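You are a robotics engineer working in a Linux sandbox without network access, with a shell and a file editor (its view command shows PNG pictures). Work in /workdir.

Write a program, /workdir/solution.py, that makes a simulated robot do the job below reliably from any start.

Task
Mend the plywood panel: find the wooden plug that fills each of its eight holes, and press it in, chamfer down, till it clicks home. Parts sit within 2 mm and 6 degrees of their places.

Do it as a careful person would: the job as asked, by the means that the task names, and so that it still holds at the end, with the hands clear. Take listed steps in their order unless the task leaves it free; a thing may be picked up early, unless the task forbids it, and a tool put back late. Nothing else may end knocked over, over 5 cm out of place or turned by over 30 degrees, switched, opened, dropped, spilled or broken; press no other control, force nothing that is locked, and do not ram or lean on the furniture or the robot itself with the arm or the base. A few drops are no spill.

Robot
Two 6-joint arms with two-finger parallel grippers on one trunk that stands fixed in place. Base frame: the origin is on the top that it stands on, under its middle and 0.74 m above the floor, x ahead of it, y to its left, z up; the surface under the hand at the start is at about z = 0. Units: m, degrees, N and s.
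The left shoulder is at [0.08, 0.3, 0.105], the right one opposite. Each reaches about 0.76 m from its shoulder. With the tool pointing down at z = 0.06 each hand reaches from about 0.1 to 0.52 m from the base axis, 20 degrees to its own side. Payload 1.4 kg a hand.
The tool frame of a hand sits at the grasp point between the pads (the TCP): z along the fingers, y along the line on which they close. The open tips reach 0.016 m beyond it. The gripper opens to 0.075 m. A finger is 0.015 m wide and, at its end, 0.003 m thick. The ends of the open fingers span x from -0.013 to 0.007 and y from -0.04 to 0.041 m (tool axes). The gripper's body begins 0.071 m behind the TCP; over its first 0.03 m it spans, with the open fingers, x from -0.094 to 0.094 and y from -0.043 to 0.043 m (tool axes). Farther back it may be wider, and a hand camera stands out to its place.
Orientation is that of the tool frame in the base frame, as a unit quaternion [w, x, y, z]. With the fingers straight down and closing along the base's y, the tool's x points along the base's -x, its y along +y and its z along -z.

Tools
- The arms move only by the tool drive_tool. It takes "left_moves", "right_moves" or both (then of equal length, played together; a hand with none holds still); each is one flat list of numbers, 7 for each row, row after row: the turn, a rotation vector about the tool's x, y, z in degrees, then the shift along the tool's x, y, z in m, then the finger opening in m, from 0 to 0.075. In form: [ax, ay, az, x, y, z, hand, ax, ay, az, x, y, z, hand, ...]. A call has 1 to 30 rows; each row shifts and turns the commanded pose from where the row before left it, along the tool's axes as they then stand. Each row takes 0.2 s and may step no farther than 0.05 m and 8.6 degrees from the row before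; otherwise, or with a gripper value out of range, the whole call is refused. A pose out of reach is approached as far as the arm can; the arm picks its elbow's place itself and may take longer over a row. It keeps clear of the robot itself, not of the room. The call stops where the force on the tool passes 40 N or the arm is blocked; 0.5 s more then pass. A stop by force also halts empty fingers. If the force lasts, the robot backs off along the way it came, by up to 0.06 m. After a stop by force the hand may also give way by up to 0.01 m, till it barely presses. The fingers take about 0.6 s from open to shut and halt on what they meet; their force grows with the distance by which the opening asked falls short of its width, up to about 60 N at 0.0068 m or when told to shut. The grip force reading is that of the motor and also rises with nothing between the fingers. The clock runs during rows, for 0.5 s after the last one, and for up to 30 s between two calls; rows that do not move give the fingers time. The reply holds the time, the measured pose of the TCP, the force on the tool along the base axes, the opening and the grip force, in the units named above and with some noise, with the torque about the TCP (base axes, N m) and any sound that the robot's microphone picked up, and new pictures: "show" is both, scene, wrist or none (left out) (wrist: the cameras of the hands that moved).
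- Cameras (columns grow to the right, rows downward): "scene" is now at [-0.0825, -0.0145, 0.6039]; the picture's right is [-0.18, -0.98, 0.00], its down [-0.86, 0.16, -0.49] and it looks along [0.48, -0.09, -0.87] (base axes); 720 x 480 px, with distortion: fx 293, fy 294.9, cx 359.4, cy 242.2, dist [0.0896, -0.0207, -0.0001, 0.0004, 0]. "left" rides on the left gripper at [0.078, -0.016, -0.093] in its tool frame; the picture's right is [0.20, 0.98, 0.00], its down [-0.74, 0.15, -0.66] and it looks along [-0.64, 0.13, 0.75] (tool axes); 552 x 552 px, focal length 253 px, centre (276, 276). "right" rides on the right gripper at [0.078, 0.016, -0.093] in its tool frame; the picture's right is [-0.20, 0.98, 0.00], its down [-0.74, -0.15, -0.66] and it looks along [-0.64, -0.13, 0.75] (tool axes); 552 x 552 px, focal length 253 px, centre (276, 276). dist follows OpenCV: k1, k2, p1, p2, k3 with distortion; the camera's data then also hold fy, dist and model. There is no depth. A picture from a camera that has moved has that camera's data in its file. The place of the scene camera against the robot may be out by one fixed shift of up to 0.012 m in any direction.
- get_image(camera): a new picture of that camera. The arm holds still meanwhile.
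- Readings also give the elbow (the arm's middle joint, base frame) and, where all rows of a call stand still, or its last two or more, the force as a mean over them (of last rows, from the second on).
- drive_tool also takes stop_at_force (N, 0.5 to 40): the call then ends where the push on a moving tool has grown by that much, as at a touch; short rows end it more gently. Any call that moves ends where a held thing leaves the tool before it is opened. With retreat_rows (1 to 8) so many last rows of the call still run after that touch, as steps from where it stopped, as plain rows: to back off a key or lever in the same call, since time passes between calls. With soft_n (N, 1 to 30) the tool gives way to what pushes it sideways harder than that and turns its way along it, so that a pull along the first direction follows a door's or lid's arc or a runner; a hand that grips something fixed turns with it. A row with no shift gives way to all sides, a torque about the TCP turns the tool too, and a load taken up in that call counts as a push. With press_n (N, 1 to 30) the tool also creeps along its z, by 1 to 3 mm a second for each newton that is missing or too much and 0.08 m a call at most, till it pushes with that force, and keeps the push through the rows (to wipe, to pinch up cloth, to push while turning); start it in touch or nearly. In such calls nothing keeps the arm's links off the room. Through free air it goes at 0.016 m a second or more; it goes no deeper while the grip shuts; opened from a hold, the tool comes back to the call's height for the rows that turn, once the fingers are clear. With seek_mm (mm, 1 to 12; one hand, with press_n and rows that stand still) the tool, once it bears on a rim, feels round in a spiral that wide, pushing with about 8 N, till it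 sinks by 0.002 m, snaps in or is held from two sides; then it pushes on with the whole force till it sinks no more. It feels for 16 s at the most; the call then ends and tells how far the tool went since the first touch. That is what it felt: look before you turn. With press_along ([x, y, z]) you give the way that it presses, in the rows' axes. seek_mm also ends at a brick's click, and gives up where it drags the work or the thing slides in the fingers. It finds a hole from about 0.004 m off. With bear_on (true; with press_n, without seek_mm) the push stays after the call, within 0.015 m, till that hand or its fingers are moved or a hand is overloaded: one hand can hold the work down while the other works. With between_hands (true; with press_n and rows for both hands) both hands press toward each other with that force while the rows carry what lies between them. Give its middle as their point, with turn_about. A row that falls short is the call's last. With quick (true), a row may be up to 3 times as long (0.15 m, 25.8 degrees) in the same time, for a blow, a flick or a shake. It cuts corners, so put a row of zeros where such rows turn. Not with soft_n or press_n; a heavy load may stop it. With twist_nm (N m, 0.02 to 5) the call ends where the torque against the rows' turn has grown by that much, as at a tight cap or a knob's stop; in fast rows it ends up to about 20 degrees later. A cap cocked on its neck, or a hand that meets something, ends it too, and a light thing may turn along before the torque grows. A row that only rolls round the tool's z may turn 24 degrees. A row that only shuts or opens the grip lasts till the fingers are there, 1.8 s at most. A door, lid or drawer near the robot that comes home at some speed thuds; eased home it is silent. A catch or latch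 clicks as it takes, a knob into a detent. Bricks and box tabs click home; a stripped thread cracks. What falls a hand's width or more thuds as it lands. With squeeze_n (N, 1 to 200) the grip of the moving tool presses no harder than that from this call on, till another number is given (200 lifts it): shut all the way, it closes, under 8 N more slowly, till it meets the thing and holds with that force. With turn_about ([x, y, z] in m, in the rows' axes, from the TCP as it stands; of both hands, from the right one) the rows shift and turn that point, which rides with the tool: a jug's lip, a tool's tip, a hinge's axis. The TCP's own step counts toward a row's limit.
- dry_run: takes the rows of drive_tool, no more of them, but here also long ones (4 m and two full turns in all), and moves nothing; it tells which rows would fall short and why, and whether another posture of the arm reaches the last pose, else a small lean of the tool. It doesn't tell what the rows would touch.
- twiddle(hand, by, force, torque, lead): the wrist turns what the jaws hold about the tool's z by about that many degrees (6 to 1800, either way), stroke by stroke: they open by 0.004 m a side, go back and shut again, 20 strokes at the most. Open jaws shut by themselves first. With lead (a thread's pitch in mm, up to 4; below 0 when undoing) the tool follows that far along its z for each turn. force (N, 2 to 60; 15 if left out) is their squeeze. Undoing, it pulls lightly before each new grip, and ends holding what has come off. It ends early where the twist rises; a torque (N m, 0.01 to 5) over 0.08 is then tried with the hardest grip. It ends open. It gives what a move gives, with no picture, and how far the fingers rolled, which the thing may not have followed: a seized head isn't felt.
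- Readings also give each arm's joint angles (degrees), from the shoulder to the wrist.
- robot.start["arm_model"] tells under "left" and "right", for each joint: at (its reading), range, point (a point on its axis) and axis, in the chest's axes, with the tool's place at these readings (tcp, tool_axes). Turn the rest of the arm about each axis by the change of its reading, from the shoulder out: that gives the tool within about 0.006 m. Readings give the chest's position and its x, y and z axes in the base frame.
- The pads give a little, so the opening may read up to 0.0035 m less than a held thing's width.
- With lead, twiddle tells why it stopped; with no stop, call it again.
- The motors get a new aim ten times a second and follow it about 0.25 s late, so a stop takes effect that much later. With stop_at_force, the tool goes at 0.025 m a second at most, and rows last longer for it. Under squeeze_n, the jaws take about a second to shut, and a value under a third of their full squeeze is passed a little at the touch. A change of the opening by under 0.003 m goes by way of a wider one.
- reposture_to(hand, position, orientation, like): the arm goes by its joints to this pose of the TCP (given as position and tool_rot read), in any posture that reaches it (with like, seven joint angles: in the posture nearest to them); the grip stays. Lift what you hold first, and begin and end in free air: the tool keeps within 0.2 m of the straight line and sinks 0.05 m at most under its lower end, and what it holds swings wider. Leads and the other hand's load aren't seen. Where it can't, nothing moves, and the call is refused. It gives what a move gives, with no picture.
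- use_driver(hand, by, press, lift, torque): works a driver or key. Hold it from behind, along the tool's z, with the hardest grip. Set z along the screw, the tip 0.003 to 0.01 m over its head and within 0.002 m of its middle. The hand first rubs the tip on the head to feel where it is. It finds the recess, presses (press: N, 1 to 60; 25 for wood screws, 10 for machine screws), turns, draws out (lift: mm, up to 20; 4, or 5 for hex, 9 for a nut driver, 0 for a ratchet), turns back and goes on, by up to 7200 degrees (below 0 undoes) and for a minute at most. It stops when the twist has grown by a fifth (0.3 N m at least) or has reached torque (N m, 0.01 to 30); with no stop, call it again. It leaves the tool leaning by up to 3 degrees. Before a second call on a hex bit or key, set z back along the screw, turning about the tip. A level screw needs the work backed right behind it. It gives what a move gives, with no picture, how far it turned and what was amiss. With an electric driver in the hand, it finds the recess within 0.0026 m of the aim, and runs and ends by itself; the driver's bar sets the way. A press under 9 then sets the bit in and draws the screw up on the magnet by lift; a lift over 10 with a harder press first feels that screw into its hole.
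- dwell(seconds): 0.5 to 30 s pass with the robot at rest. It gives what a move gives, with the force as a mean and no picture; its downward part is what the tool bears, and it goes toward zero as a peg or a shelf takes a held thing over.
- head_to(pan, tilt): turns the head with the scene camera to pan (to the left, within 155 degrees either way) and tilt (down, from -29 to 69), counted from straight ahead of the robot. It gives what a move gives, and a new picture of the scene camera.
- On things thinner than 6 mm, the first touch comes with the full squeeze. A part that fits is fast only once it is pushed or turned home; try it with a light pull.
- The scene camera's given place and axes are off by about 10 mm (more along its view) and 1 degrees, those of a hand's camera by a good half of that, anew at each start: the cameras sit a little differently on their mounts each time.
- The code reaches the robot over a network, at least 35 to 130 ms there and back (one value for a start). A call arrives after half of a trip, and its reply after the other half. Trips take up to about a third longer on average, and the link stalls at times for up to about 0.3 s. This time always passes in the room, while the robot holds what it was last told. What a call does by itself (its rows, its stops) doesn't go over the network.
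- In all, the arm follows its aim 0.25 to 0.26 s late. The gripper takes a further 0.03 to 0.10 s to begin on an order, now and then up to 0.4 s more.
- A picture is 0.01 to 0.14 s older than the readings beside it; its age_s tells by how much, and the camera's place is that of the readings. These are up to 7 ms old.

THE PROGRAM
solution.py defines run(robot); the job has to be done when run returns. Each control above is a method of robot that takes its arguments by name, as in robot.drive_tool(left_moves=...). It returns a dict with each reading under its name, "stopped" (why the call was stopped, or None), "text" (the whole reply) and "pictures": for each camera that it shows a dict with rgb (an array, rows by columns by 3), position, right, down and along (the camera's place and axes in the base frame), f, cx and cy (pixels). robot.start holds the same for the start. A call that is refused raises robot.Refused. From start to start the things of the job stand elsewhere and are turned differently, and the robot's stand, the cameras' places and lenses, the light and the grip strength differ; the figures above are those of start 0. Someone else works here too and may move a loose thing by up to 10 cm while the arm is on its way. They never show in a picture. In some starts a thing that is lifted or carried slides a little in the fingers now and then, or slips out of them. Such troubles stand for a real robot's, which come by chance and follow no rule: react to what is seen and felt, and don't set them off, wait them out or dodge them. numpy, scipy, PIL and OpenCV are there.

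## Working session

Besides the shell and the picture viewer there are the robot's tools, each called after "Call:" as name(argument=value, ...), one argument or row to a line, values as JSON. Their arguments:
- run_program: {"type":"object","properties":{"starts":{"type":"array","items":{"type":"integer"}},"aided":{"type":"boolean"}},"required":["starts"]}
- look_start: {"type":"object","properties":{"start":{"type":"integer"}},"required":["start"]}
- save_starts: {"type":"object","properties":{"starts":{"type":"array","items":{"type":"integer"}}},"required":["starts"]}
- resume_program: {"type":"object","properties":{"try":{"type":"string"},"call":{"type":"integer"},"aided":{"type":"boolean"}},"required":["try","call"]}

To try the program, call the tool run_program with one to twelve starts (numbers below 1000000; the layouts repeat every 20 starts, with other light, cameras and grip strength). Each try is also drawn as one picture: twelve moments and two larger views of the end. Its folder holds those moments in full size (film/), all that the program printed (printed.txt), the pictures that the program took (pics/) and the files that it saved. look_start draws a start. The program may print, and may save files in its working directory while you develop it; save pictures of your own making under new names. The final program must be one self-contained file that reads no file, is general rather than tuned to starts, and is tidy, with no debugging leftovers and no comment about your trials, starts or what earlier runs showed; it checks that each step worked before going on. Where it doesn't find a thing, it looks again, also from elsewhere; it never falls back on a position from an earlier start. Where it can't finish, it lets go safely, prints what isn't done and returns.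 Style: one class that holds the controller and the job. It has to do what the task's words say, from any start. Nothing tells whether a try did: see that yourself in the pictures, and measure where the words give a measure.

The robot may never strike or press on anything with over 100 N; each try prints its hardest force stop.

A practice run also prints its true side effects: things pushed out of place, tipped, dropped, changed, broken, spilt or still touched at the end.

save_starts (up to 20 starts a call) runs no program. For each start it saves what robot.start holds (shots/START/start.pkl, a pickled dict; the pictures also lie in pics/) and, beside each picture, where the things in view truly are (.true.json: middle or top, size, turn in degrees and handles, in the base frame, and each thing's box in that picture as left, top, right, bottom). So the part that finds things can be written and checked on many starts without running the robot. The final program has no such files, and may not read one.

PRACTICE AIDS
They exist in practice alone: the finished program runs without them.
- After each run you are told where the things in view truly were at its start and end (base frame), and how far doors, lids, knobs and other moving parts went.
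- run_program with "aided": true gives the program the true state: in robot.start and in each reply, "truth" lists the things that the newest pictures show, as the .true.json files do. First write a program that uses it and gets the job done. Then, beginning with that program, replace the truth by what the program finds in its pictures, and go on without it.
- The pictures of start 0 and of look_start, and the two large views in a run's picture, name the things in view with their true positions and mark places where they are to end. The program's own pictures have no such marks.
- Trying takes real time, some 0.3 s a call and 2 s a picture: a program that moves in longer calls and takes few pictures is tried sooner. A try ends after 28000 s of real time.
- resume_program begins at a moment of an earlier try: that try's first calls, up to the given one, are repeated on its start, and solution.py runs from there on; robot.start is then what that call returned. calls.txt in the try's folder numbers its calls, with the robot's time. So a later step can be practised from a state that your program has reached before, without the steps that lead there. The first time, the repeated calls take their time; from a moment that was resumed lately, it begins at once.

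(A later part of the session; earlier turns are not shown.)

```bash
cd /workdir; cat mk.sh; wc -l dev/a_head.py dev/b_arm.py dev/c_job.py dev/dbg.py; cat dev/a_head.py
```

```text
cd /workdir; cat dev/a_head.py dev/b_arm.py dev/c_*.py dev/dbg.py $1 > solution.py; python -m pyflakes solution.py 2>/dev/null | grep -v redefinition; python -c "import ast;ast.parse(open('solution.py').read())"
  452 dev/a_head.py
  407 dev/b_arm.py
  406 dev/c_job.py
   51 dev/dbg.py
 1316 total
"""Mend the plywood panel: find the plug for each hole and press it home."""

import re
from itertools import product
from types import SimpleNamespace as Record

import cv2
import numpy as np
from scipy.ndimage import gaussian_filter1d, map_coordinates
from scipy.optimize import least_squares
from scipy.spatial.transform import Rotation

# The parts (m).
HOLE_COUNT = 8
PANEL = Record(kind="board", length=0.44, width=0.24)
PANEL_TOP = 0.024
HOLE_DEPTH = 0.0065
PLAY = 0.0007            # by so much a hole looks larger than its plug
PLUG_HEIGHT = 0.016
CHAMFER = 0.0024
BOAT_END = 0.0043        # width of a boat's blunt ends
TRAY_FLOOR = 0.004

# The hands (tool frame, m); a finger's y counts from its pad.
HANDS = ("left", "right")
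JOINTS = [0, 1, 3, 4, 5, 6]
OPEN = 0.075
TIP = np.array([0.0062, 0.0015, 0.016])
FINGER = 1e-3 * np.array([[7, 0, 16], [7, 3, 16], [-4, 0, 16], [-4, 3, 16], [-12, 0, 6],
                          [-52, 0, -44], [13, 0, -65], [13, 22, -55], [-45, 22, -50]])
BODY_ROW = 395           # below this row a hand camera shows only the gripper and the far room
UP = np.array([0.0, 0.0, 1.0])
DOWN = np.diag([-1.0, 1.0, -1.0, 1.0])
BITE = 0.007             # how far the fingertips reach down a plug's side
TRAVEL = 0.075           # height of the tool at which a held plug clears the table's things

# From where each hand looks at the panel: x and y from its middle, height, roll and lean.
STATIONS = {
    "right": [(0.03, 0, 0.15, 0, 6), (0.02, 0.09, 0.13, 70, 0), (-0.05, 0.12, 0.09, 80, 0),
              (0.07, 0.13, 0.08, 60, 0), (0.1, 0.06, 0.12, 0, 25), (-0.04, 0, 0.10, 0, -10),
              (0.08, -0.1, 0.08, 0, 0), (0.05, -0.12, 0.17, -60, 20), (-0.04, -0.12, 0.08, -80, 0),
              (0.03, 0, 0.09, -90, 0)],
    "left": [(-0.02, 0.2, 0.14, -20, 15), (0.04, 0.2, 0.09, -50, 15), (-0.1, 0.17, 0.08, 20, 0),
             (-0.06, 0.14, 0.12, 50, 25), (0.06, 0.26, 0.13, -80, 5), (0.0, 0.12, 0.10, -15, 30)]}

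# How far an arm may differ from its model: joint zeros, sag of the joints per metre of lever,
# and turn and shift of its foot and of its camera.
DEG = np.pi / 180
ARM_SPREAD = np.r_[np.full(6, 3 * DEG), np.array([0.01, 2, 3, 10, 6, 0.01]) * DEG,
                   0.3 * DEG, 2 * DEG, 0.01 * DEG, 0.012, 0.012, 0.008,
                   np.full(3, 0.6 * DEG), np.full(3, 0.008)]
ARM_NOISE = np.repeat([0.13 * DEG, 0.0004], 3)     # what no such model explains
# How far a plug may be from its expected pose (turn and shift in its own frame).
STEADY = np.array([0.05 * DEG, 0.1 * DEG, 0.5 * DEG, 0.0004, 0.0003, 0.0002])   # as last seen
SNUG = np.array([0.05 * DEG, 0.1 * DEG, 1.5 * DEG, 0.002, 0.0007, 0.0012])      # just gripped
SLID = np.array([0.05 * DEG, 7 * DEG, 1.5 * DEG, 0.005, 0.0007, 0.003])         # slid in the fingers
LOOSE = np.array([2 * DEG, 3 * DEG, 3 * DEG, 0.003, 0.003, 0.0015])            # let go on the panel
TUMBLED = np.array([9 * DEG, 9 * DEG, 6 * DEG, 0.003, 0.003, 0.003])           # dropped


# ---------------------------------------------------------------- poses and outlines

def motion(step):
    """The pose made of a rotation vector and a shift."""
    pose = np.eye(4)
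    pose[:3, :3] = cv2.Rodrigues(np.array(step[:3], float))[0]
    pose[:3, 3] = step[3:]
    return pose


def step_of(pose):
    return np.r_[Rotation.from_matrix(pose[:3, :3]).as_rotvec(), pose[:3, 3]]


def inverse(pose):
    back = np.eye(4)
    back[:3, :3] = pose[:3, :3].T
    back[:3, 3] = -pose[:3, :3].T @ pose[:3, 3]
    return back


def shift(x, y, z):
    return motion([0, 0, 0, x, y, z])


def level(x, y, z, yaw):
    return motion([0, 0, yaw, x, y, z])


def yaw_of(pose):
    return np.arctan2(pose[1, 0], pose[0, 0])


def wrap(angle, period=2 * np.pi):
    return (angle + period / 2) % period - period / 2


def carry(pose, points):
    return points @ pose[:3, :3].T + pose[:3, 3]


def outline(shape, count=72):
    """Points round a shape in its own plane, with their outward normals."""
    half, side = shape.length / 2, shape.width / 2
    along = 1 - (np.arange(count // 2) + 0.5) * 4 / count
    if shape.kind == "board":
        points = np.r_[np.c_[np.full(len(along), half), -along * side],
                       np.c_[along * half, np.full(len(along), side)]]
        normals = np.repeat(np.eye(2), len(along), axis=0)
    elif shape.kind == "boat":
        bulge = side - BOAT_END / 2
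        radius = (half ** 2 + bulge ** 2) / (2 * bulge)
        sines = along[1:-1] * half / radius
        normals = np.c_[sines, np.sqrt(1 - sines ** 2)]
        end = np.c_[np.full(5, half), np.linspace(-0.25, 0.25, 5) * BOAT_END]
        points = np.r_[radius * normals + [0, side - radius], end]
        normals = np.r_[normals, np.tile([1, 0], (5, 1))]
    else:
        straight = along[1::3] if shape.kind == "oval" else along[:0]
        angles = np.pi * ((np.arange(len(along) - len(straight)) + 0.5)
                          / (len(along) - len(straight)) - 0.5)
        normals = np.r_[np.c_[np.cos(angles), np.sin(angles)], np.tile([0, 1], (len(straight), 1))]
        points = side * normals + np.outer(np.r_[np.ones(len(angles)), straight], [half - side, 0])
    return (np.pad(np.r_[points, -points], ((0, 0), (0, 1))),
            np.pad(np.r_[normals, -normals], ((0, 0), (0, 1))))


def placed(shape, pose):
    """Points round a shape at a pose, with their tangents, anticlockwise."""
    points, normals = outline(shape)
    return carry(pose, points), np.cross(UP, normals) @ pose[:3, :3].T


# ---------------------------------------------------------------- pictures

def project(view, points):
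    """Pixels of points given in the camera's frame."""
    ray = points[:, :2] / np.maximum(points[:, 2:], 1e-3)
    r2 = np.minimum((ray ** 2).sum(1, keepdims=True), 3.0)
    return ray * (1 + view.bend[0] * r2 + view.bend[1] * r2 ** 2) * view.focal + view.centre


def pixels(view, points):
    return project(view, carry(inverse(view.pose), points))


def overhead(view, frame, half_x, half_y, cell):
    """The picture as seen from straight above the plane of a frame, and where that is known."""
    xs, ys = np.meshgrid(np.arange(-half_x, half_x, cell), np.arange(-half_y, half_y, cell))
    uv = pixels(view, carry(frame, np.c_[xs.ravel(), ys.ravel(), np.zeros(xs.size)]))
    uv = np.clip(uv, -9, 4000).reshape(*xs.shape, 2).astype(np.float32)
    known = cv2.remap(view.clear, uv, None, cv2.INTER_NEAREST) > 0
    return cv2.remap(view.rgb, uv, None, cv2.INTER_LINEAR), known, np.dstack([xs, ys])


def woody(rgb):
    """Where a picture has the warm colour of wood, lit or shaded."""
    red, blue = rgb[..., 0], rgb[..., 2]
    return (red - blue > 0.17 * red + 9) | ((red > 225) & (red > blue))


def bluish(rgb):
    """Where a picture has the colour of the table."""
    return rgb[..., 2] - rgb[..., 0] > 0.1 * (rgb[..., 2] + rgb[..., 0])


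def lit_wood(rgb, known):
    wood = woody(rgb) & known
    return wood & (rgb[..., 0] > 0.6 * np.percentile(rgb[..., 0][wood], 80)) if wood.any() else wood


def blobs(mask, known):
    """The patches of a mask that lie wholly in the known part of the picture."""
    count, labels = cv2.connectedComponents(mask.astype(np.uint8), connectivity=4)
    unknown = np.pad(~known[1:-1, 1:-1], 1, constant_values=True).astype(np.uint8)
    cut = set(np.unique(labels[cv2.dilate(unknown, np.ones((3, 3), np.uint8)) > 0]))
    sizes = np.bincount(labels.ravel())
    return [labels == k for k in range(1, count) if k not in cut and sizes[k] >= 6]


def spread_of(points):
    """Middle, direction, length and width of a patch of points."""
    middle = points.mean(0)
    axis = np.linalg.eigh(np.cov(points.T))[1][:, 1]
    return (middle, wrap(np.arctan2(axis[1], axis[0]), np.pi),
            np.ptp(points @ axis), np.ptp(points @ [-axis[1], axis[0]]))


def crossings(view, pose, points, tangents, reach):
    """The lines of pixels that cross an outline at a pose in the camera's frame, from the inside."""
    inside = carry(pose, points)
    uv = project(view, inside)
    along = project(view, carry(pose, points + 1e-4 * tangents)) - uv
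    across = np.c_[-along[:, 1], along[:, 0]] / (np.hypot(*along.T)[:, None] + 1e-12)
    steps = np.arange(-reach - 2, reach + 2.01, 0.25)
    track = (uv[:, None] + steps[None, :, None] * across[:, None]).T[::-1]
    clear = map_coordinates(view.clear, track, order=0).T > 0
    red, blue = (map_coordinates(view.rgb[..., k], track, order=1, mode="nearest").T for k in (0, 2))
    # A blurred edge is symmetric only in linear light.
    top = np.maximum(red, blue).max(1, keepdims=True) + 1
    red, blue = (0.6 * top * (side / top) ** 2.2 for side in (red, blue))
    return Record(uv=uv, across=across, steps=steps, red=red, blue=blue,
                  seen=(inside[:, 2] > 0.03) & clear[:, np.abs(steps) <= 1.5].all(1),
                  usable=clear & np.roll(clear, 4, 1) & np.roll(clear, -4, 1) & (np.abs(steps) <= reach))


def summits(lines, slope):
    return lines.usable & (slope >= np.roll(slope, 1, 1)) & (slope > np.roll(slope, -1, 1))


def edges_at(lines, slope, chosen):
    """The pixels of the chosen summits of a slope, to a fraction of a step."""
    chosen = np.clip(chosen, 1, len(lines.steps) - 2)
    before, at, after = (slope[np.arange(len(chosen)), chosen + k] for k in (-1, 0, 1))
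    offset = lines.steps[chosen] + 0.125 * (before - after) / np.minimum(before - 2 * at + after, -1e-6)
    return lines.uv + offset[:, None] * lines.across


def rim_edges(lines):
    """On each line, the last step up to bright wood: the pixels, and which lines have one."""
    slope = 4 * gaussian_filter1d(lines.red, max(2.5, (lines.steps[-1] - 2) / 3), axis=1, order=1)
    peaks = summits(lines, slope) & (slope > np.maximum(0.45 * (slope * lines.usable).max(1, keepdims=True), 4))
    last = len(lines.steps) - 1 - np.argmax(peaks[:, ::-1], 1)
    return edges_at(lines, slope, last), lines.seen & peaks.any(1)


def any_edges(lines):
    """On each line, the clearest near step in brightness or colour, whichever way it goes."""
    red, blue = (4 * gaussian_filter1d(side, 2.5, axis=1, order=1) for side in (lines.red, lines.blue))
    slope = np.hypot(red, red - blue)
    merit = summits(lines, slope) * (slope > 4) * np.sqrt(slope) / (1 + (lines.steps / 1.5) ** 2)
    return edges_at(lines, slope, merit.argmax(1)), lines.seen & (merit.max(1) > 0)


def fit_outline(view, guess, points, tangents, spread, reaches, edges=rim_edges, start=np.zeros(6)):
    """Fit an outline to the picture's edges, from a guess of its pose that holds to a spread.

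    Poses are in the camera's frame, and a short tangent marks a vague edge. Gives the pose, the
    information that the picture holds about it, and the share of the outline that lies on an edge.
    """
    step, prior = start, np.diag(1 / np.asarray(spread) ** 2)
    for reach in reaches:
        lines = crossings(view, guess @ motion(step), points, tangents, reach)
        edge, found = edges(lines)
        edge, used = edge[found], points[found]
        across = (lines.across * np.linalg.norm(tangents, axis=1, keepdims=True))[found]
        for _ in range(4):
            pose = guess @ motion(step)
            inside = carry(pose, used)
            miss = ((project(view, inside) - edge) * across).sum(1)
            pull = across * view.focal / inside[:, 2:]
            pull = np.c_[pull, -(pull * inside[:, :2]).sum(1) / inside[:, 2]] @ pose[:3, :3]
            jacobian = np.c_[np.cross(used, pull), pull]
            weighted = jacobian.T / ((reach / 4) ** 2 + miss ** 2)
            information = weighted @ jacobian
            change = np.linalg.solve(information + prior, -weighted @ miss - prior @ step)
            step = step_of(motion(step) @ motion(change))
    return Record(pose=guess @ motion(step), information=information, seen=int(lines.seen.sum()),
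                  support=(np.abs(miss) < 0.8).sum() / max(lines.seen.sum(), 1))


def rim_points(hole, views, reach):
    """Points of a hole's rim on the panel, as pictures show them: x, y and pixels to the metre."""
    rim = []
    for view in views:
        edge, found = rim_edges(crossings(view, view.fit.pose, *placed(hole, hole.pose), reach))
        camera = inverse(view.fit.pose)
        rays = np.c_[(edge[found] - view.centre) / view.focal, np.ones(found.sum())] @ camera[:3, :3].T
        depth = -camera[2, 3] / rays[:, 2:]
        rim.append(np.c_[camera[:2, 3] + rays[:, :2] * depth, view.focal[0] / depth])
    return np.concatenate(rim)


def fit_shape(hole, rim, reach):
    """The hole of the same kind that fits some rim points best, and how many of them lie on it."""
    def shaped(x):
        if hole.kind == "round":
            x = [x[0], x[1], 0, x[4], x[4]]
        return Record(kind=hole.kind, pose=level(x[0], x[1], 0, x[2]), length=x[3], width=x[4])

    def misses(x):
        shape = shaped(x)
        points, tangents = placed(shape, shape.pose)
        nearest = ((rim[:, None, :2] - points[:, :2]) ** 2).sum(2).argmin(1)
        return np.cross(rim * [1, 1, 0] - points[nearest], tangents[nearest])[:, 2] * rim[:, 2]

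    if len(rim) < 20:
        return hole, 0
    fit = least_squares(misses, np.r_[hole.pose[:2, 3], yaw_of(hole.pose), hole.length, hole.width],
                        loss="cauchy", f_scale=reach / 5, x_scale=[1, 1, 30, 1, 1], max_nfev=12)
    return shaped(fit.x), np.sum(1 / (1 + fit.fun ** 2))


def plug_rings(shape):
    """The rims of a plug's top, of the foot of its wall and of its chamfered end."""
    points, normals = outline(shape)
    return points, points - (PLUG_HEIGHT - CHAMFER) * UP, points - CHAMFER * normals - PLUG_HEIGHT * UP


def plug_edges(shape, camera):
    """The edges that a camera sees of a plug: its contour, and vague ones between its faces."""
    points, normals = outline(shape)
    faces, edges = [UP, normals, (normals - UP) / np.sqrt(2), -UP], []
    for ring, above, below in zip(plug_rings(shape), faces, faces[1:]):
        rays = (camera - ring) / np.linalg.norm(camera - ring, axis=1, keepdims=True)
        less, more = np.sort([(rays * above).sum(1), (rays * below).sum(1)], axis=0)
        contour, crease = (less < -0.02) & (more > 0.1), (less > 0.1) & (more > 0.4)
        edges += [(ring[contour], np.cross(UP, normals[contour])),
                  (ring[crease] - 0.0002 * normals[crease], 0.4 * np.cross(UP, normals[crease]))]
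    if abs(camera[2]) < np.hypot(*camera[:2]):
        bearings = wrap(np.arctan2(*(points - camera)[:, 1::-1].T) - np.arctan2(-camera[1], -camera[0]))
        for end in points[[bearings.argmin(), bearings.argmax()]]:
            edges.append((end - np.outer(np.linspace(0.002, 0.012, 6), UP), np.tile(UP, (6, 1))))
    return [np.concatenate(part) for part in zip(*edges)]


def fit_plug(view, shape, guess, spread, floor=-1):
    """Fit a plug to a picture, trying all poses of its top within about twice a spread.

    What lies below the floor is hidden in a hole.
    """
    points, tangents = plug_edges(shape, (inverse(guess) @ view.pose)[:3, 3])
    shown = carry(guess, points)[:, 2] > floor
    points, tangents, guess = points[shown], tangents[shown], inverse(view.pose) @ guess
    lines = crossings(view, guess, points, tangents, 2)
    red, blue = (cv2.GaussianBlur(view.rgb[..., k], None, 1.0) for k in (0, 2))
    slopes = np.dstack([*np.gradient(red)[::-1], *np.gradient(red - blue)[::-1]]) * view.clear[..., None]
    random, steps, width = np.random.default_rng(0), np.zeros((1, 6)), 1.0
    for count in (1500, 600, 300):
        steps = steps[random.integers(len(steps), size=count)] + width * random.normal(size=(count, 6))
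        turns = Rotation.from_rotvec(steps[:, :3] * spread[:3]).as_matrix()
        tried = points @ turns.transpose(0, 2, 1) + (steps[:, None, 3:] * spread[3:])
        uv = project(view, carry(guess, tried.reshape(-1, 3))).reshape(count, -1, 2)
        slope = cv2.remap(slopes, uv.astype(np.float32), None, cv2.INTER_LINEAR)
        slope = np.linalg.norm((slope.reshape(count, -1, 2, 2) * lines.across[:, None]).sum(3), axis=2)
        merit = (slope / (slope + 15)).sum(1) - 0.25 * (steps ** 2).sum(1)
        steps, width = steps[np.argsort(-merit)[:12]], width / 3
    fit = fit_outline(view, guess, points, tangents, spread, (2, 2, 2), any_edges, steps[0] * spread)
    fit.pose = view.pose @ fit.pose
    return fit


def fingertip(still, near):
    """The pixel at the top of a dark finger that reaches up into a window, or None."""
    u, v = np.round(near).astype(int)
    patch = cv2.resize(still[v - 30:v + 30, u - 30:u + 30], None, fx=4, fy=4)
    ground, finger = np.median(patch[:60]), np.percentile(patch[-40:], 10)
    labels = cv2.connectedComponents((patch < (ground + finger) / 2).astype(np.uint8))[1]
    low = labels[-1][labels[-1] > 0]
    if not len(low) or finger > 0.75 * ground:
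        return None
    rows, columns = np.nonzero(labels == np.bincount(low).argmax())
    if rows.min() < 8 or np.ptp(columns[rows < rows.min() + 24]) > 56:
        return None
    return np.array([u - 30 + (columns[rows < rows.min() + 6].mean() - 1.5) / 4,
                     v - 30 + (rows.min() - 2) / 4])


def fingertips(views, expected):
    """The pixels of both open fingertips, or None: they stay dark while the background changes."""
    still = np.percentile([view.rgb.max(2) for view in views], 80, axis=0).astype(np.float32)
    for aside, down in product((0, 15, -15), repeat=2):
        tips = expected + [aside, down]
        for _ in range(2):
            tips = [None if tip is None else fingertip(still, tip) for tip in tips]
        if all(tip is not None for tip in tips) and np.abs(np.diff(tips - expected, axis=0)).max() < 15:
            return np.array(tips)
    return None


def locate_panel(view, centre, half, yaws):
    """The level pose at which the panel's shape best covers wood that has holes in it."""
    cell = 0.004
    rgb, known, grid = overhead(view, level(*centre, PANEL_TOP, 0), half, half, cell)
    wood = lit_wood(rgb, known)
    other = known & ~wood & (rgb[..., 2] > rgb[..., 0] + 8)
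    score = wood.astype(np.float32) - other
    holes = np.zeros_like(score)
    for blob in blobs(~wood, known):
        if blob.sum() * cell ** 2 < 0.003 and rgb[blob].mean(0)[0] > rgb[blob].mean(0)[2]:
            holes += blob / blob.sum()
    span = np.arange(-70, 71) * cell
    best = None
    for yaw in yaws:
        u = np.abs(span[None] * np.cos(yaw) + span[:, None] * np.sin(yaw)) - PANEL.length / 2
        v = np.abs(span[:, None] * np.cos(yaw) - span[None] * np.sin(yaw)) - PANEL.width / 2
        inside, rim = np.maximum(u, v) < 0, np.maximum(u, v) < 0.03
        fit = cv2.filter2D(score, -1, (2.0 * inside - rim) / inside.sum(), borderType=0)
        count = cv2.filter2D(holes, -1, 1.0 * inside, borderType=0)
        fit = np.where(count > 0.9, fit + 0.1 * np.minimum(count, HOLE_COUNT), -1)
        at = np.unravel_index(fit.argmax(), fit.shape)
        if fit[at] > (0.3 if best is None else best[0]):
            best = fit[at], level(*(centre + grid[at]), PANEL_TOP, yaw)
    return None if best is None else best[1]


def cover(grid, points):
    """The cells of an overhead grid that lie within the convex hull of some points."""
    cell = grid[0, 1, 0] - grid[0, 0, 0]
    corners = np.round((points[:, :2] - grid[0, 0]) / cell * 16).astype(np.int32)
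    mask = np.zeros(grid.shape[:2], np.uint8)
    return cv2.fillConvexPoly(mask, cv2.convexHull(corners), 1, shift=4) > 0


def match_plug(view, blob, grid, top, shape):
    """Fit a plug, lying flat with its top at some height, to a patch of wood seen from above."""
    patch, camera = grid[blob], view.pose[:3, 3]
    middle, yaw, _, _ = spread_of(patch)
    away = (middle - camera[:2]) / np.linalg.norm(middle - camera[:2])
    aside = np.array([-away[1], away[0]])
    pose = level(0, 0, top, yaw)
    rim = placed(shape, pose)[0][:, :2]
    pose[:2, 3] = (away * ((patch @ away).max() - (rim @ away).max())
                   + aside * ((patch @ aside).max() + (patch @ aside).min()) / 2)
    fit = fit_plug(view, shape, pose, np.array([0.3 * DEG, 0.3 * DEG, 6 * DEG, 0.002, 0.002, 0.0025]))
    rim = placed(shape, fit.pose)[0]
    foot = rim - [0, 0, PLUG_HEIGHT]
    face = cover(grid, on_plane(camera, rim, top))
    whole = cover(grid, on_plane(camera, np.r_[rim, foot], top))
    misfit = ((face & ~blob).sum() + (blob & ~whole).sum()) / max(face.sum(), 1)
    return Record(pose=fit.pose, misfit=misfit, support=fit.support)


def find_plug(view, shape, centre, top):
    """Search round a place for a plug by its edges alone, lying anyhow at about some height."""
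    cell, half = 0.001, 0.15
    rgb, known, grid = overhead(view, level(*centre, top, 0), half, half, cell)
    red, blue = (np.log(cv2.GaussianBlur(rgb[..., k], None, 1.2) + 20) for k in (0, 2))
    slopes = np.array([np.gradient(red)[::-1], np.gradient(2 * (red - blue))[::-1]])
    known = cv2.erode(known.astype(np.uint8), np.ones((3, 3), np.uint8))
    edges = [np.hypot(*(slopes[:, 0] * np.cos(a) + slopes[:, 1] * np.sin(a))) for a in np.arange(12) * 15 * DEG]
    edges = [np.where(known, edge / (edge + 0.03), 0.25) for edge in edges]
    yaws = np.arange(0, 1 if shape.kind == "round" else 180, 7.5) * DEG
    merits = np.zeros((len(yaws), *known.shape), np.float32)
    for merit, yaw in zip(merits, yaws):
        for point, normal in zip(*placed(shape, level(0, 0, 0, yaw))):
            edge = edges[round(np.arctan2(normal[1], normal[0]) / (15 * DEG)) % 12]
            merit += np.roll(edge, -np.round(point[1::-1] / cell).astype(int), (0, 1))
    merits *= woody(cv2.blur(rgb, (7, 7))) * known * (np.abs(grid).max(2) < half - shape.length / 2)
    fits = []
    for _ in range(4):
        turn, row, column = np.unravel_index(merits.argmax(), merits.shape)
        merits[:, np.linalg.norm(grid - grid[row, column], axis=2) < 0.008] = 0
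        for drop, spread in product((0, 0.007), (LOOSE, TUMBLED)):
            point = on_plane(view.pose[:3, 3], np.r_[centre + grid[row, column], top], top - drop)
            fits.append(fit_plug(view, shape, level(*point, yaws[turn]), spread))
    return max(fits, key=lambda fit: fit.support * min(fit.seen, 60))


def on_plane(camera, points, height):
    """Where the rays from a camera through some points meet a level plane."""
    return camera + (points - camera) * (height - camera[2]) / (points[..., 2:] - camera[2])
```

```bash
cd /workdir; cat dev/b_arm.py
```

```text
class PanelMender:
    """The controller and the job."""

    def __init__(self, robot):
        self.robot = robot
        self.reading = robot.start
        self.arms = {hand: self.new_arm(hand) for hand in HANDS}
        self.gains = {camera: self.balance(camera) for camera in ("scene", *HANDS)}
        self.panel = None        # pose of the middle of its top
        self.holes = []
        self.working = None      # the hand that is out over the table
        self.held = None         # the plug in that hand
        self.fast = False        # whether the last plug was heard to click home

    # ------------------------------------------------------------ the arms' model

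    def new_arm(self, hand):
        start = self.robot.start
        model, chest = start["arm_model"][hand], np.array(start["chest position"])
        axes = np.array(model["axis"])[JOINTS]
        home = shift(*(chest + model["tcp"]))
        home[:3, :3] = Rotation.from_matrix(np.array(model["tool_axes"]).T).as_matrix()
        return Record(at=np.radians(model["at"])[JOINTS], limits=np.radians(model["range"])[JOINTS],
                      points=chest + np.array(model["point"])[JOINTS], home=home,
                      axes=axes / np.linalg.norm(axes, axis=1, keepdims=True),
                      mount=inverse(self.read_pose(hand)) @ self.camera_pose(start["pictures"][hand]),
                      errors=np.zeros(len(ARM_SPREAD)), aim=self.read_pose(hand), opening=OPEN,
                      sightings=[], tips=None)

    @staticmethod
    def camera_pose(picture):
        pose = shift(*picture["position"])
        axes = np.c_[picture["right"], picture["down"], picture["along"]]
        pose[:3, :3] = Rotation.from_matrix(axes).as_matrix()
        return pose

    def read_pose(self, hand):
        pose = shift(*self.reading[hand + "_position"])
        pose[:3, :3] = Rotation.from_quat(np.roll(self.reading[hand + "_tool_rot"], -1)).as_matrix()
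        return pose

    def chain(self, hand, joints):
        """The tool's pose as the motors reckon it, and the joints' points and axes."""
        arm, pose, points, axes = self.arms[hand], np.eye(4), [], []
        for point, axis, angle in zip(arm.points, arm.axes, joints - arm.at):
            points.append(carry(pose, point))
            axes.append(pose[:3, :3] @ axis)
            turn = motion([*(axis * angle), 0, 0, 0])
            turn[:3, 3] = point - turn[:3, :3] @ point
            pose = pose @ turn
        return pose @ arm.home, np.array(points), np.array(axes)

    def true_pose(self, hand, joints, errors=None):
        """Where the tool truly is at these joint readings."""
        errors = self.arms[hand].errors if errors is None else errors
        _, points, axes = self.chain(hand, joints)
        lever = points[5] - points
        sag = errors[6:12] * (lever[:, 0] * axes[:, 1] - lever[:, 1] * axes[:, 0])
        foot = shift(*points[0])
        return foot @ motion(errors[12:18]) @ inverse(foot) @ self.chain(hand, joints + errors[:6] + sag)[0]

    def true_mount(self, hand, errors=None):
        arm = self.arms[hand]
        return arm.mount @ motion((arm.errors if errors is None else errors)[18:])

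    def solve(self, hand, pose, joints, true=True):
        """The joint readings that put the tool at a pose, or None."""
        for _ in range(40):
            read, points, axes = self.chain(hand, joints)
            now = self.true_pose(hand, joints) if true else read
            miss = np.r_[0.3 * step_of(pose @ inverse(now))[:3], pose[:3, 3] - now[:3, 3]]
            if np.linalg.norm(miss) < 1e-5:
                return joints
            jacobian = np.r_[0.3 * axes.T, np.cross(axes, read[:3, 3] - points).T]
            change = np.linalg.solve(jacobian.T @ jacobian + 1e-5 * np.eye(6), jacobian.T @ miss)
            joints = joints + change * min(1, 0.4 / np.abs(change).max())
        return None

    def joints(self, hand, read=None):
        """The joint readings, made finer by a reading of the tool's pose."""
        rough = np.radians(self.reading[hand + "_joint angles"])[JOINTS]
        fine = self.solve(hand, self.read_pose(hand) if read is None else read, rough, true=False)
        return rough if fine is None else fine

    def tool(self, hand):
        return self.true_pose(hand, self.joints(hand))

    def bearing(self, hand, point):
        x, y = point[:2] - self.arms[hand].points[0, :2]
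        return np.arctan2(y, x)

    def posture(self, hand, pose):
        """Joint readings for a pose, off the robot's body, the joints' ends and a stretched elbow."""
        arm, bearing = self.arms[hand], self.bearing(hand, pose[:3, 3])
        body = carry(pose, np.linspace([-0.06, 0, -0.09], [0.07, 0, -0.09], 6))[:, :2]
        if np.hypot(*body.T).min() < 0.085 or np.hypot(*(body - arm.points[0, :2]).T).min() < 0.11:
            return None
        seed = arm.at.copy()
        seed[0] += bearing * arm.axes[0, 2]
        seed[5] += wrap(yaw_of(pose @ DOWN) - bearing) * arm.axes[5, 2]
        joints = self.solve(hand, pose, seed)
        if joints is None or joints[2] < 52 * DEG:
            return None
        free = (joints > arm.limits[:, 0] + 3 * DEG) & (joints < arm.limits[:, 1] - 3 * DEG)
        return joints if free.all() else None

    def leaning(self, hand, point, heading, lean):
        """The tool at a point with its camera looking along a heading, fingers leaning outward."""
        bearing = self.bearing(hand, point)
        return (level(*point, bearing) @ motion([0, -lean, 0, 0, 0, 0])
                @ level(0, 0, 0, heading - bearing) @ DOWN)

    def upright(self, hand, point, heading, most=45):
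        """The pose at a point and heading that leans least, or None if it is out of reach."""
        for lean in np.arange(0, most + 1, 3) * DEG:
            pose = self.leaning(hand, point, heading, lean)
            if self.posture(hand, pose) is not None:
                return pose
        return None

    # ------------------------------------------------------------ moving

    def drive(self, hand, aims, opening=None, rest=1, **options):
        """Send the commanded pose through a list of aims; tells whether it got through."""
        arm, rows = self.arms[hand], []
        arm.opening = arm.opening if opening is None else float(np.clip(opening, 0, OPEN))
        for aim in list(aims) + [(list(aims) or [arm.aim])[-1]] * rest:
            step = step_of(inverse(arm.aim) @ aim)
            rows.append([*np.degrees(step[:3]).tolist(), *step[3:].tolist(), arm.opening])
            arm.aim = aim
        for first in range(0, len(rows), 30):
            moves = {hand + "_moves": sum(rows[first:first + 30], [])}
            self.reading = self.robot.drive_tool(**moves, **options)
            for sound in re.findall("snap|click|pop", str(self.reading.get("heard"))):
                self.fast = sound != "pop"
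            if self.reading["stopped"] or "out of reach" in self.reading["text"]:
                arm.aim = self.read_pose(hand)
                return False
        return True

    def move(self, hand, pose, pace=0.035, opening=None):
        """Take the tool to a pose, straight if it is near and by the joints if it is far."""
        arm = self.arms[hand]
        goal = None if pose is None else self.posture(hand, pose)
        if goal is None:
            raise RuntimeError(f"a place is out of the {hand} hand's reach")
        begin = self.solve(hand, arm.aim, self.joints(hand), true=False)
        begin = self.joints(hand) if begin is None else begin
        end = self.chain(hand, goal)[0]
        way = step_of(inverse(arm.aim) @ end)
        near = np.linalg.norm(way[3:]) < 0.07 and np.abs(goal - begin).max() < 25 * DEG
        for count in range(1, 200):
            parts = np.arange(1, count + 1) / count
            aims = [arm.aim @ motion(way * part) if near else
                    self.chain(hand, begin + (goal - begin) * part)[0] for part in parts]
            for aim, part in zip(aims, parts):
                aim[2, 3] = arm.aim[2, 3] + part * (end[2, 3] - arm.aim[2, 3])
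            steps = np.array([step_of(inverse(a) @ b) for a, b in zip([arm.aim] + aims, aims)])
            if (np.linalg.norm(steps[:, :3], axis=1).max() < 8.4 * DEG
                    and np.linalg.norm(steps[:, 3:], axis=1).max() < pace):
                break
        arrived = self.drive(hand, aims, opening)
        self.check_hold(hand)
        if not arrived:
            raise RuntimeError(f"the {hand} hand was stopped: {self.reading['stopped']}")

    def land(self, hand, pose, heights):
        """Lower the tool toward a pose in steps that steer it against the joints' friction."""
        most = np.repeat([3 * DEG, 0.008], 3)
        for height in heights:
            goal = self.chain(hand, self.solve(hand, shift(0, 0, height) @ pose, self.joints(hand)))[0]
            miss = step_of(inverse(self.read_pose(hand)) @ goal)
            self.drive(hand, [self.arms[hand].aim @ motion(np.clip(0.8 * miss, -most, most))], rest=0)

    def rise(self, hand, height=TRAVEL):
        """Lift the tool straight up, and draw it in a little if it is at the end of its reach."""
        here = self.tool(hand)
        if here[2, 3] < height - 0.008:
            inward = np.r_[self.arms[hand].points[0, :2] - here[:2, 3], 0]
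            for part in np.arange(0, 0.2, 0.01):
                pose = shift(*(part * inward + [0, 0, height - here[2, 3]])) @ here
                if self.posture(hand, pose) is not None:
                    return self.move(hand, pose, pace=0.015)
            self.drive(hand, [shift(0, 0, z) @ self.arms[hand].aim for z in (0.015, 0.03, 0.045)])

    def travel(self, hand, pose, opening=None):
        """Go to a pose above the table's things, with the other hand out of the way."""
        if self.working not in (None, hand):
            self.park(self.working)
        self.working = hand
        self.rise(hand)
        self.move(hand, pose, opening=opening)
        arm, read = self.arms[hand], self.read_pose(hand)
        drift = step_of(inverse(arm.aim) @ read)
        if np.linalg.norm(drift[:3]) > 1.5 * DEG:
            arm.aim = read
        elif np.linalg.norm(drift[3:]) > 0.004:
            arm.aim = shift(*(read - arm.aim)[:3, 3]) @ arm.aim

    def park(self, hand):
        foot = self.arms[hand].points[0]
        point = np.array([foot[0] + 0.28, 1.45 * foot[1], 0.13])
        self.rise(hand)
        self.move(hand, self.upright(hand, point, self.bearing(hand, point)))

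    # ------------------------------------------------------------ seeing

    def look(self, camera):
        """A new picture, with the camera's true pose and the part that the hand leaves clear."""
        return self.view_of(camera, self.robot.get_image(camera=camera))

    def balance(self, camera):
        """Gains that take the colour cast out of a camera's pictures, judged by the grey grippers."""
        view = self.view_of(camera, self.robot.start, gains=1)
        if camera in HANDS:
            body = view.rgb[-110:-30, 200:350].reshape(-1, 3)
        else:
            axis = np.linspace([0, 0, -0.09], [0, 0, -0.2], 40)
            uv = pixels(view, np.concatenate([carry(self.read_pose(hand), axis) for hand in HANDS]))
            uv = uv[((uv > 0) & (uv < view.rgb.shape[1::-1])).all(1)].astype(int)
            body = cv2.blur(view.rgb, (3, 3))[uv[:, 1], uv[:, 0]]
        if len(body) < 10:
            return 1
        return np.median((body[:, :1] + 1) / (body + 1), axis=0) * np.clip(65 / np.median(body[:, 0]), 1, 1.6)

    def view_of(self, camera, reply, gains=None):
        picture = reply["pictures"][camera]
        rgb = picture["rgb"] * (self.gains[camera] if gains is None else gains)
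        view = Record(hand=camera, rgb=rgb.astype(np.float32),
                      focal=np.array([picture["f"], picture.get("fy", picture["f"])]),
                      centre=np.array([picture["cx"], picture["cy"]]),
                      bend=picture.get("dist", [0, 0]), pose=self.camera_pose(picture),
                      clear=np.ones(picture["rgb"].shape[:2], np.uint8))
        if camera in HANDS:
            view.joints = self.joints(camera, view.pose @ inverse(self.arms[camera].mount))
            view.opening = self.reading[camera + "_opening"]
            self.register(view)
        return view

    def register(self, view):
        """Bring a hand camera's pose and its mask of the fingers up to the present calibration."""
        mount = self.true_mount(view.hand)
        view.tool = self.true_pose(view.hand, view.joints)
        view.pose = view.tool @ mount
        hidden = np.zeros_like(view.clear)
        for side in (-1, 1):
            finger = (FINGER + [0, view.opening / 2, 0]) * [1, side, 1]
            corners = np.round(project(view, carry(inverse(mount), finger))).astype(np.int32)
            cv2.fillConvexPoly(hidden, cv2.convexHull(corners), 1)
        margin = 31 if self.arms[view.hand].tips is None else 5
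        view.clear = 1 - cv2.dilate(hidden, np.ones((margin, margin), np.uint8))
        view.clear[BODY_ROW:] = 0

    def tip_pixels(self, view, errors=None):
        tips = (TIP + [0, view.opening / 2, 0]) * [[1, -1, 1], [1, 1, 1]]
        return project(view, carry(inverse(self.true_mount(view.hand, errors)), tips))

    # ------------------------------------------------------------ the panel

    def panel_outline(self, view, pose, holes):
        """The rims of the holes and those edges of the panel that face away from the camera."""
        points, normals = outline(PANEL)
        camera = inverse(pose)[:3, 3]
        away = ((points - camera) * normals).sum(1) > 0.005
        parts = [(points[away], np.cross(normals[away], UP))] + [placed(hole, hole.pose) for hole in holes]
        return [np.concatenate(part) for part in zip(*parts)]

    def fit_panel(self, view, spread, reaches, guess=None):
        guess = inverse(view.pose) @ (self.panel if guess is None else guess)
        holes = [hole for hole in self.holes if not hole.filled]
        return fit_outline(view, guess, *self.panel_outline(view, guess, holes), spread, reaches)

    def calibrate(self, hand, views):
        """Fit an arm's errors to its pictures of the panel; the right arm also places the panel."""
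        arm, size, weights = self.arms[hand], len(ARM_SPREAD), []
        arm.sightings = [view for view in views if view.fit.support > 0.6 and view.fit.seen > 25]
        if len(arm.sightings) >= 3:
            tips = fingertips(views, self.tip_pixels(views[0], 0 * ARM_SPREAD))
            arm.tips = arm.tips if tips is None else tips
        for view in arm.sightings:
            lever = np.cross(inverse(view.fit.pose)[:3, 3], np.eye(3)).T
            noise = np.block([[np.eye(3), 0 * lever], [lever, np.eye(3)]]) * ARM_NOISE
            covariance = np.linalg.inv(view.fit.information + np.eye(6)) + noise @ noise.T
            weights.append(np.linalg.inv(np.linalg.cholesky(covariance)))

        def unpack(x):
            across, along, turn = x[size:] * [0.03, 0.03, 0.1] * (hand == "right")
            return x[:size] * ARM_SPREAD, self.panel @ level(across, along, 0, turn)

        def misses(x):
            errors, panel = unpack(x)
            mount, parts = self.true_mount(hand, errors), [x]
            for view, weight in zip(arm.sightings, weights):
                seen = self.true_pose(hand, view.joints, errors) @ mount @ view.fit.pose
                parts.append(weight @ step_of(inverse(seen) @ panel))
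            if arm.tips is not None:
                parts.append((self.tip_pixels(views[0], errors) - arm.tips).ravel() / 0.4)
            return np.concatenate(parts)

        fit = least_squares(misses, np.r_[arm.errors / ARM_SPREAD, 0, 0, 0],
                            loss="soft_l1", f_scale=3, max_nfev=6)
        arm.errors, self.panel = unpack(fit.x)
        for view in views:
            self.register(view)

    def map_holes(self, views, reach):
        for view in views:
            self.note_holes(view)
        for hole in self.holes:
            self.measure_hole(hole, views, reach)

    def note_holes(self, view):
        """Add the holes that a picture shows for the first time."""
        frame = view.pose @ view.fit.pose
        rgb, known, grid = overhead(view, frame, PANEL.length / 2 - 0.005, PANEL.width / 2 - 0.005, 0.001)
        for blob in blobs(~lit_wood(rgb, known), known):
            middle, yaw, length, width = spread_of(grid[blob])
            new = all(np.hypot(*(hole.pose[:2, 3] - middle)) > 0.03 for hole in self.holes)
            if new and 0.012 < width < 0.06 and length < 0.12 and blob.sum() * 1e-6 > 0.6 * length * width:
                hole = Record(kind="round" if length < 1.35 * width else "oval", length=length + 0.001,
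                              width=width + 0.001, pose=level(*middle, 0, yaw),
                              filled=False, plug=None, last=None, tries=0)
                self.measure_hole(hole, [view], 6)
                self.holes.append(hole)

    def measure_hole(self, hole, views, reach):
        """Fit a hole's place, size and kind of shape to its rim in pictures of the panel."""
        fits = []
        for kind in ["round"] if hole.kind == "round" else ["oval", "boat"]:
            shape = Record(**{**vars(hole), "kind": kind})
            for span in [reach] if kind == hole.kind else [8, reach]:
                shape, support = fit_shape(shape, rim_points(shape, views, span), span)
            fits.append((support, shape))
        vars(hole).update(vars(max(fits, key=lambda fit: fit[0])[1]))

    def sight_panel(self, hand, point, heading, lean):
        """Look at the panel from a pose, if it is in reach, and find it in the picture."""
        pose = self.leaning(hand, point, heading, lean)
        if self.posture(hand, pose) is None:
            pose = self.upright(hand, point, heading)
        if pose is None:
            return None
        self.travel(hand, pose, OPEN)
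        view, guess, reaches = self.look(hand), None, (16, 10, 6, 3, 2)
        if len(self.arms[hand].sightings) < 2:
            yaws = yaw_of(self.panel) + np.arange(-8, 9, 2) * DEG
            guess, reaches = locate_panel(view, self.panel[:2, 3], 0.32, yaws), (30, 24) + reaches
        view.fit = self.fit_panel(view, np.repeat([5 * DEG, 0.02], 3), reaches, guess)
        return view

    def spot_panel(self, afresh):
        """Find the panel roughly, with the scene camera."""
        centre, yaws = np.array([0.3, -0.2]), np.arange(-180, 0, 3) * DEG
        self.panel = None if afresh else locate_panel(self.view_of("scene", self.robot.start), centre, 0.5, yaws)
        for pan in (-35, -10, -60):
            if self.panel is None:
                self.park("right")
                self.reading = self.robot.head_to(pan=pan, tilt=58)
                self.panel = locate_panel(self.look("scene"), centre, 0.5, yaws)
        if self.panel is None:
            raise RuntimeError("the panel was not found")

    def sight_from(self, hand):
        """Calibrate an arm anew on the panel, and map its holes with the right one.

        Tells whether most pictures could be used and agree on where the panel lies.
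        """
        arm, views = self.arms[hand], []
        arm.errors, arm.sightings, arm.tips = np.zeros(len(ARM_SPREAD)), [], None
        for x, y, height, roll, lean in STATIONS[hand]:
            point = np.r_[self.panel[:2, 3] + [x, y], height]
            view = self.sight_panel(hand, point, self.bearing(hand, point) + roll * DEG, lean * DEG)
            if view is not None:
                views.append(view)
                self.calibrate(hand, views)
        for view in views:
            view.fit = self.fit_panel(view, np.repeat([0.5 * DEG, 0.003], 3), (8, 4, 2))
        for reaches in [(8, 4, 2), (4, 2), (3, 2), (2, 2), (2, 2)] if hand == "right" else [(4, 2)]:
            if hand == "right":
                self.map_holes(arm.sightings, reaches[0])
            for view in views:
                view.fit = self.fit_panel(view, np.repeat([0.5 * DEG, 0.003], 3), reaches)
            self.calibrate(hand, views)
        if len(arm.sightings) < 0.6 * len(STATIONS[hand]) or arm.tips is None:
            return False
        misses = [np.linalg.norm((view.pose @ view.fit.pose - self.panel)[:3, 3]) for view in arm.sightings]
        self.trace('sighted', hand, [round(x * 1e3, 1) for x in misses], [round(v.fit.support, 2) for v in arm.sightings], np.round(np.abs(arm.errors / ARM_SPREAD).max(), 1))
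        return max(misses) < 0.008 and np.abs(arm.errors / ARM_SPREAD).max() < 4.5

    def survey(self):
        """Find the panel, map its holes and calibrate the right arm on it."""
        for attempt in range(3):
            self.holes = []
            self.spot_panel(afresh=attempt > 0)
            if self.sight_from("right") and (len(self.holes) == HOLE_COUNT or attempt == 2):
                return
        raise RuntimeError("the panel could not be measured")

    def calibrate_left(self):
        for _ in range(2):
            if self.sight_from("left"):
                return
            self.refind_panel()
        self.arms["left"].sightings = []
        raise RuntimeError("the left arm could not be calibrated")
```

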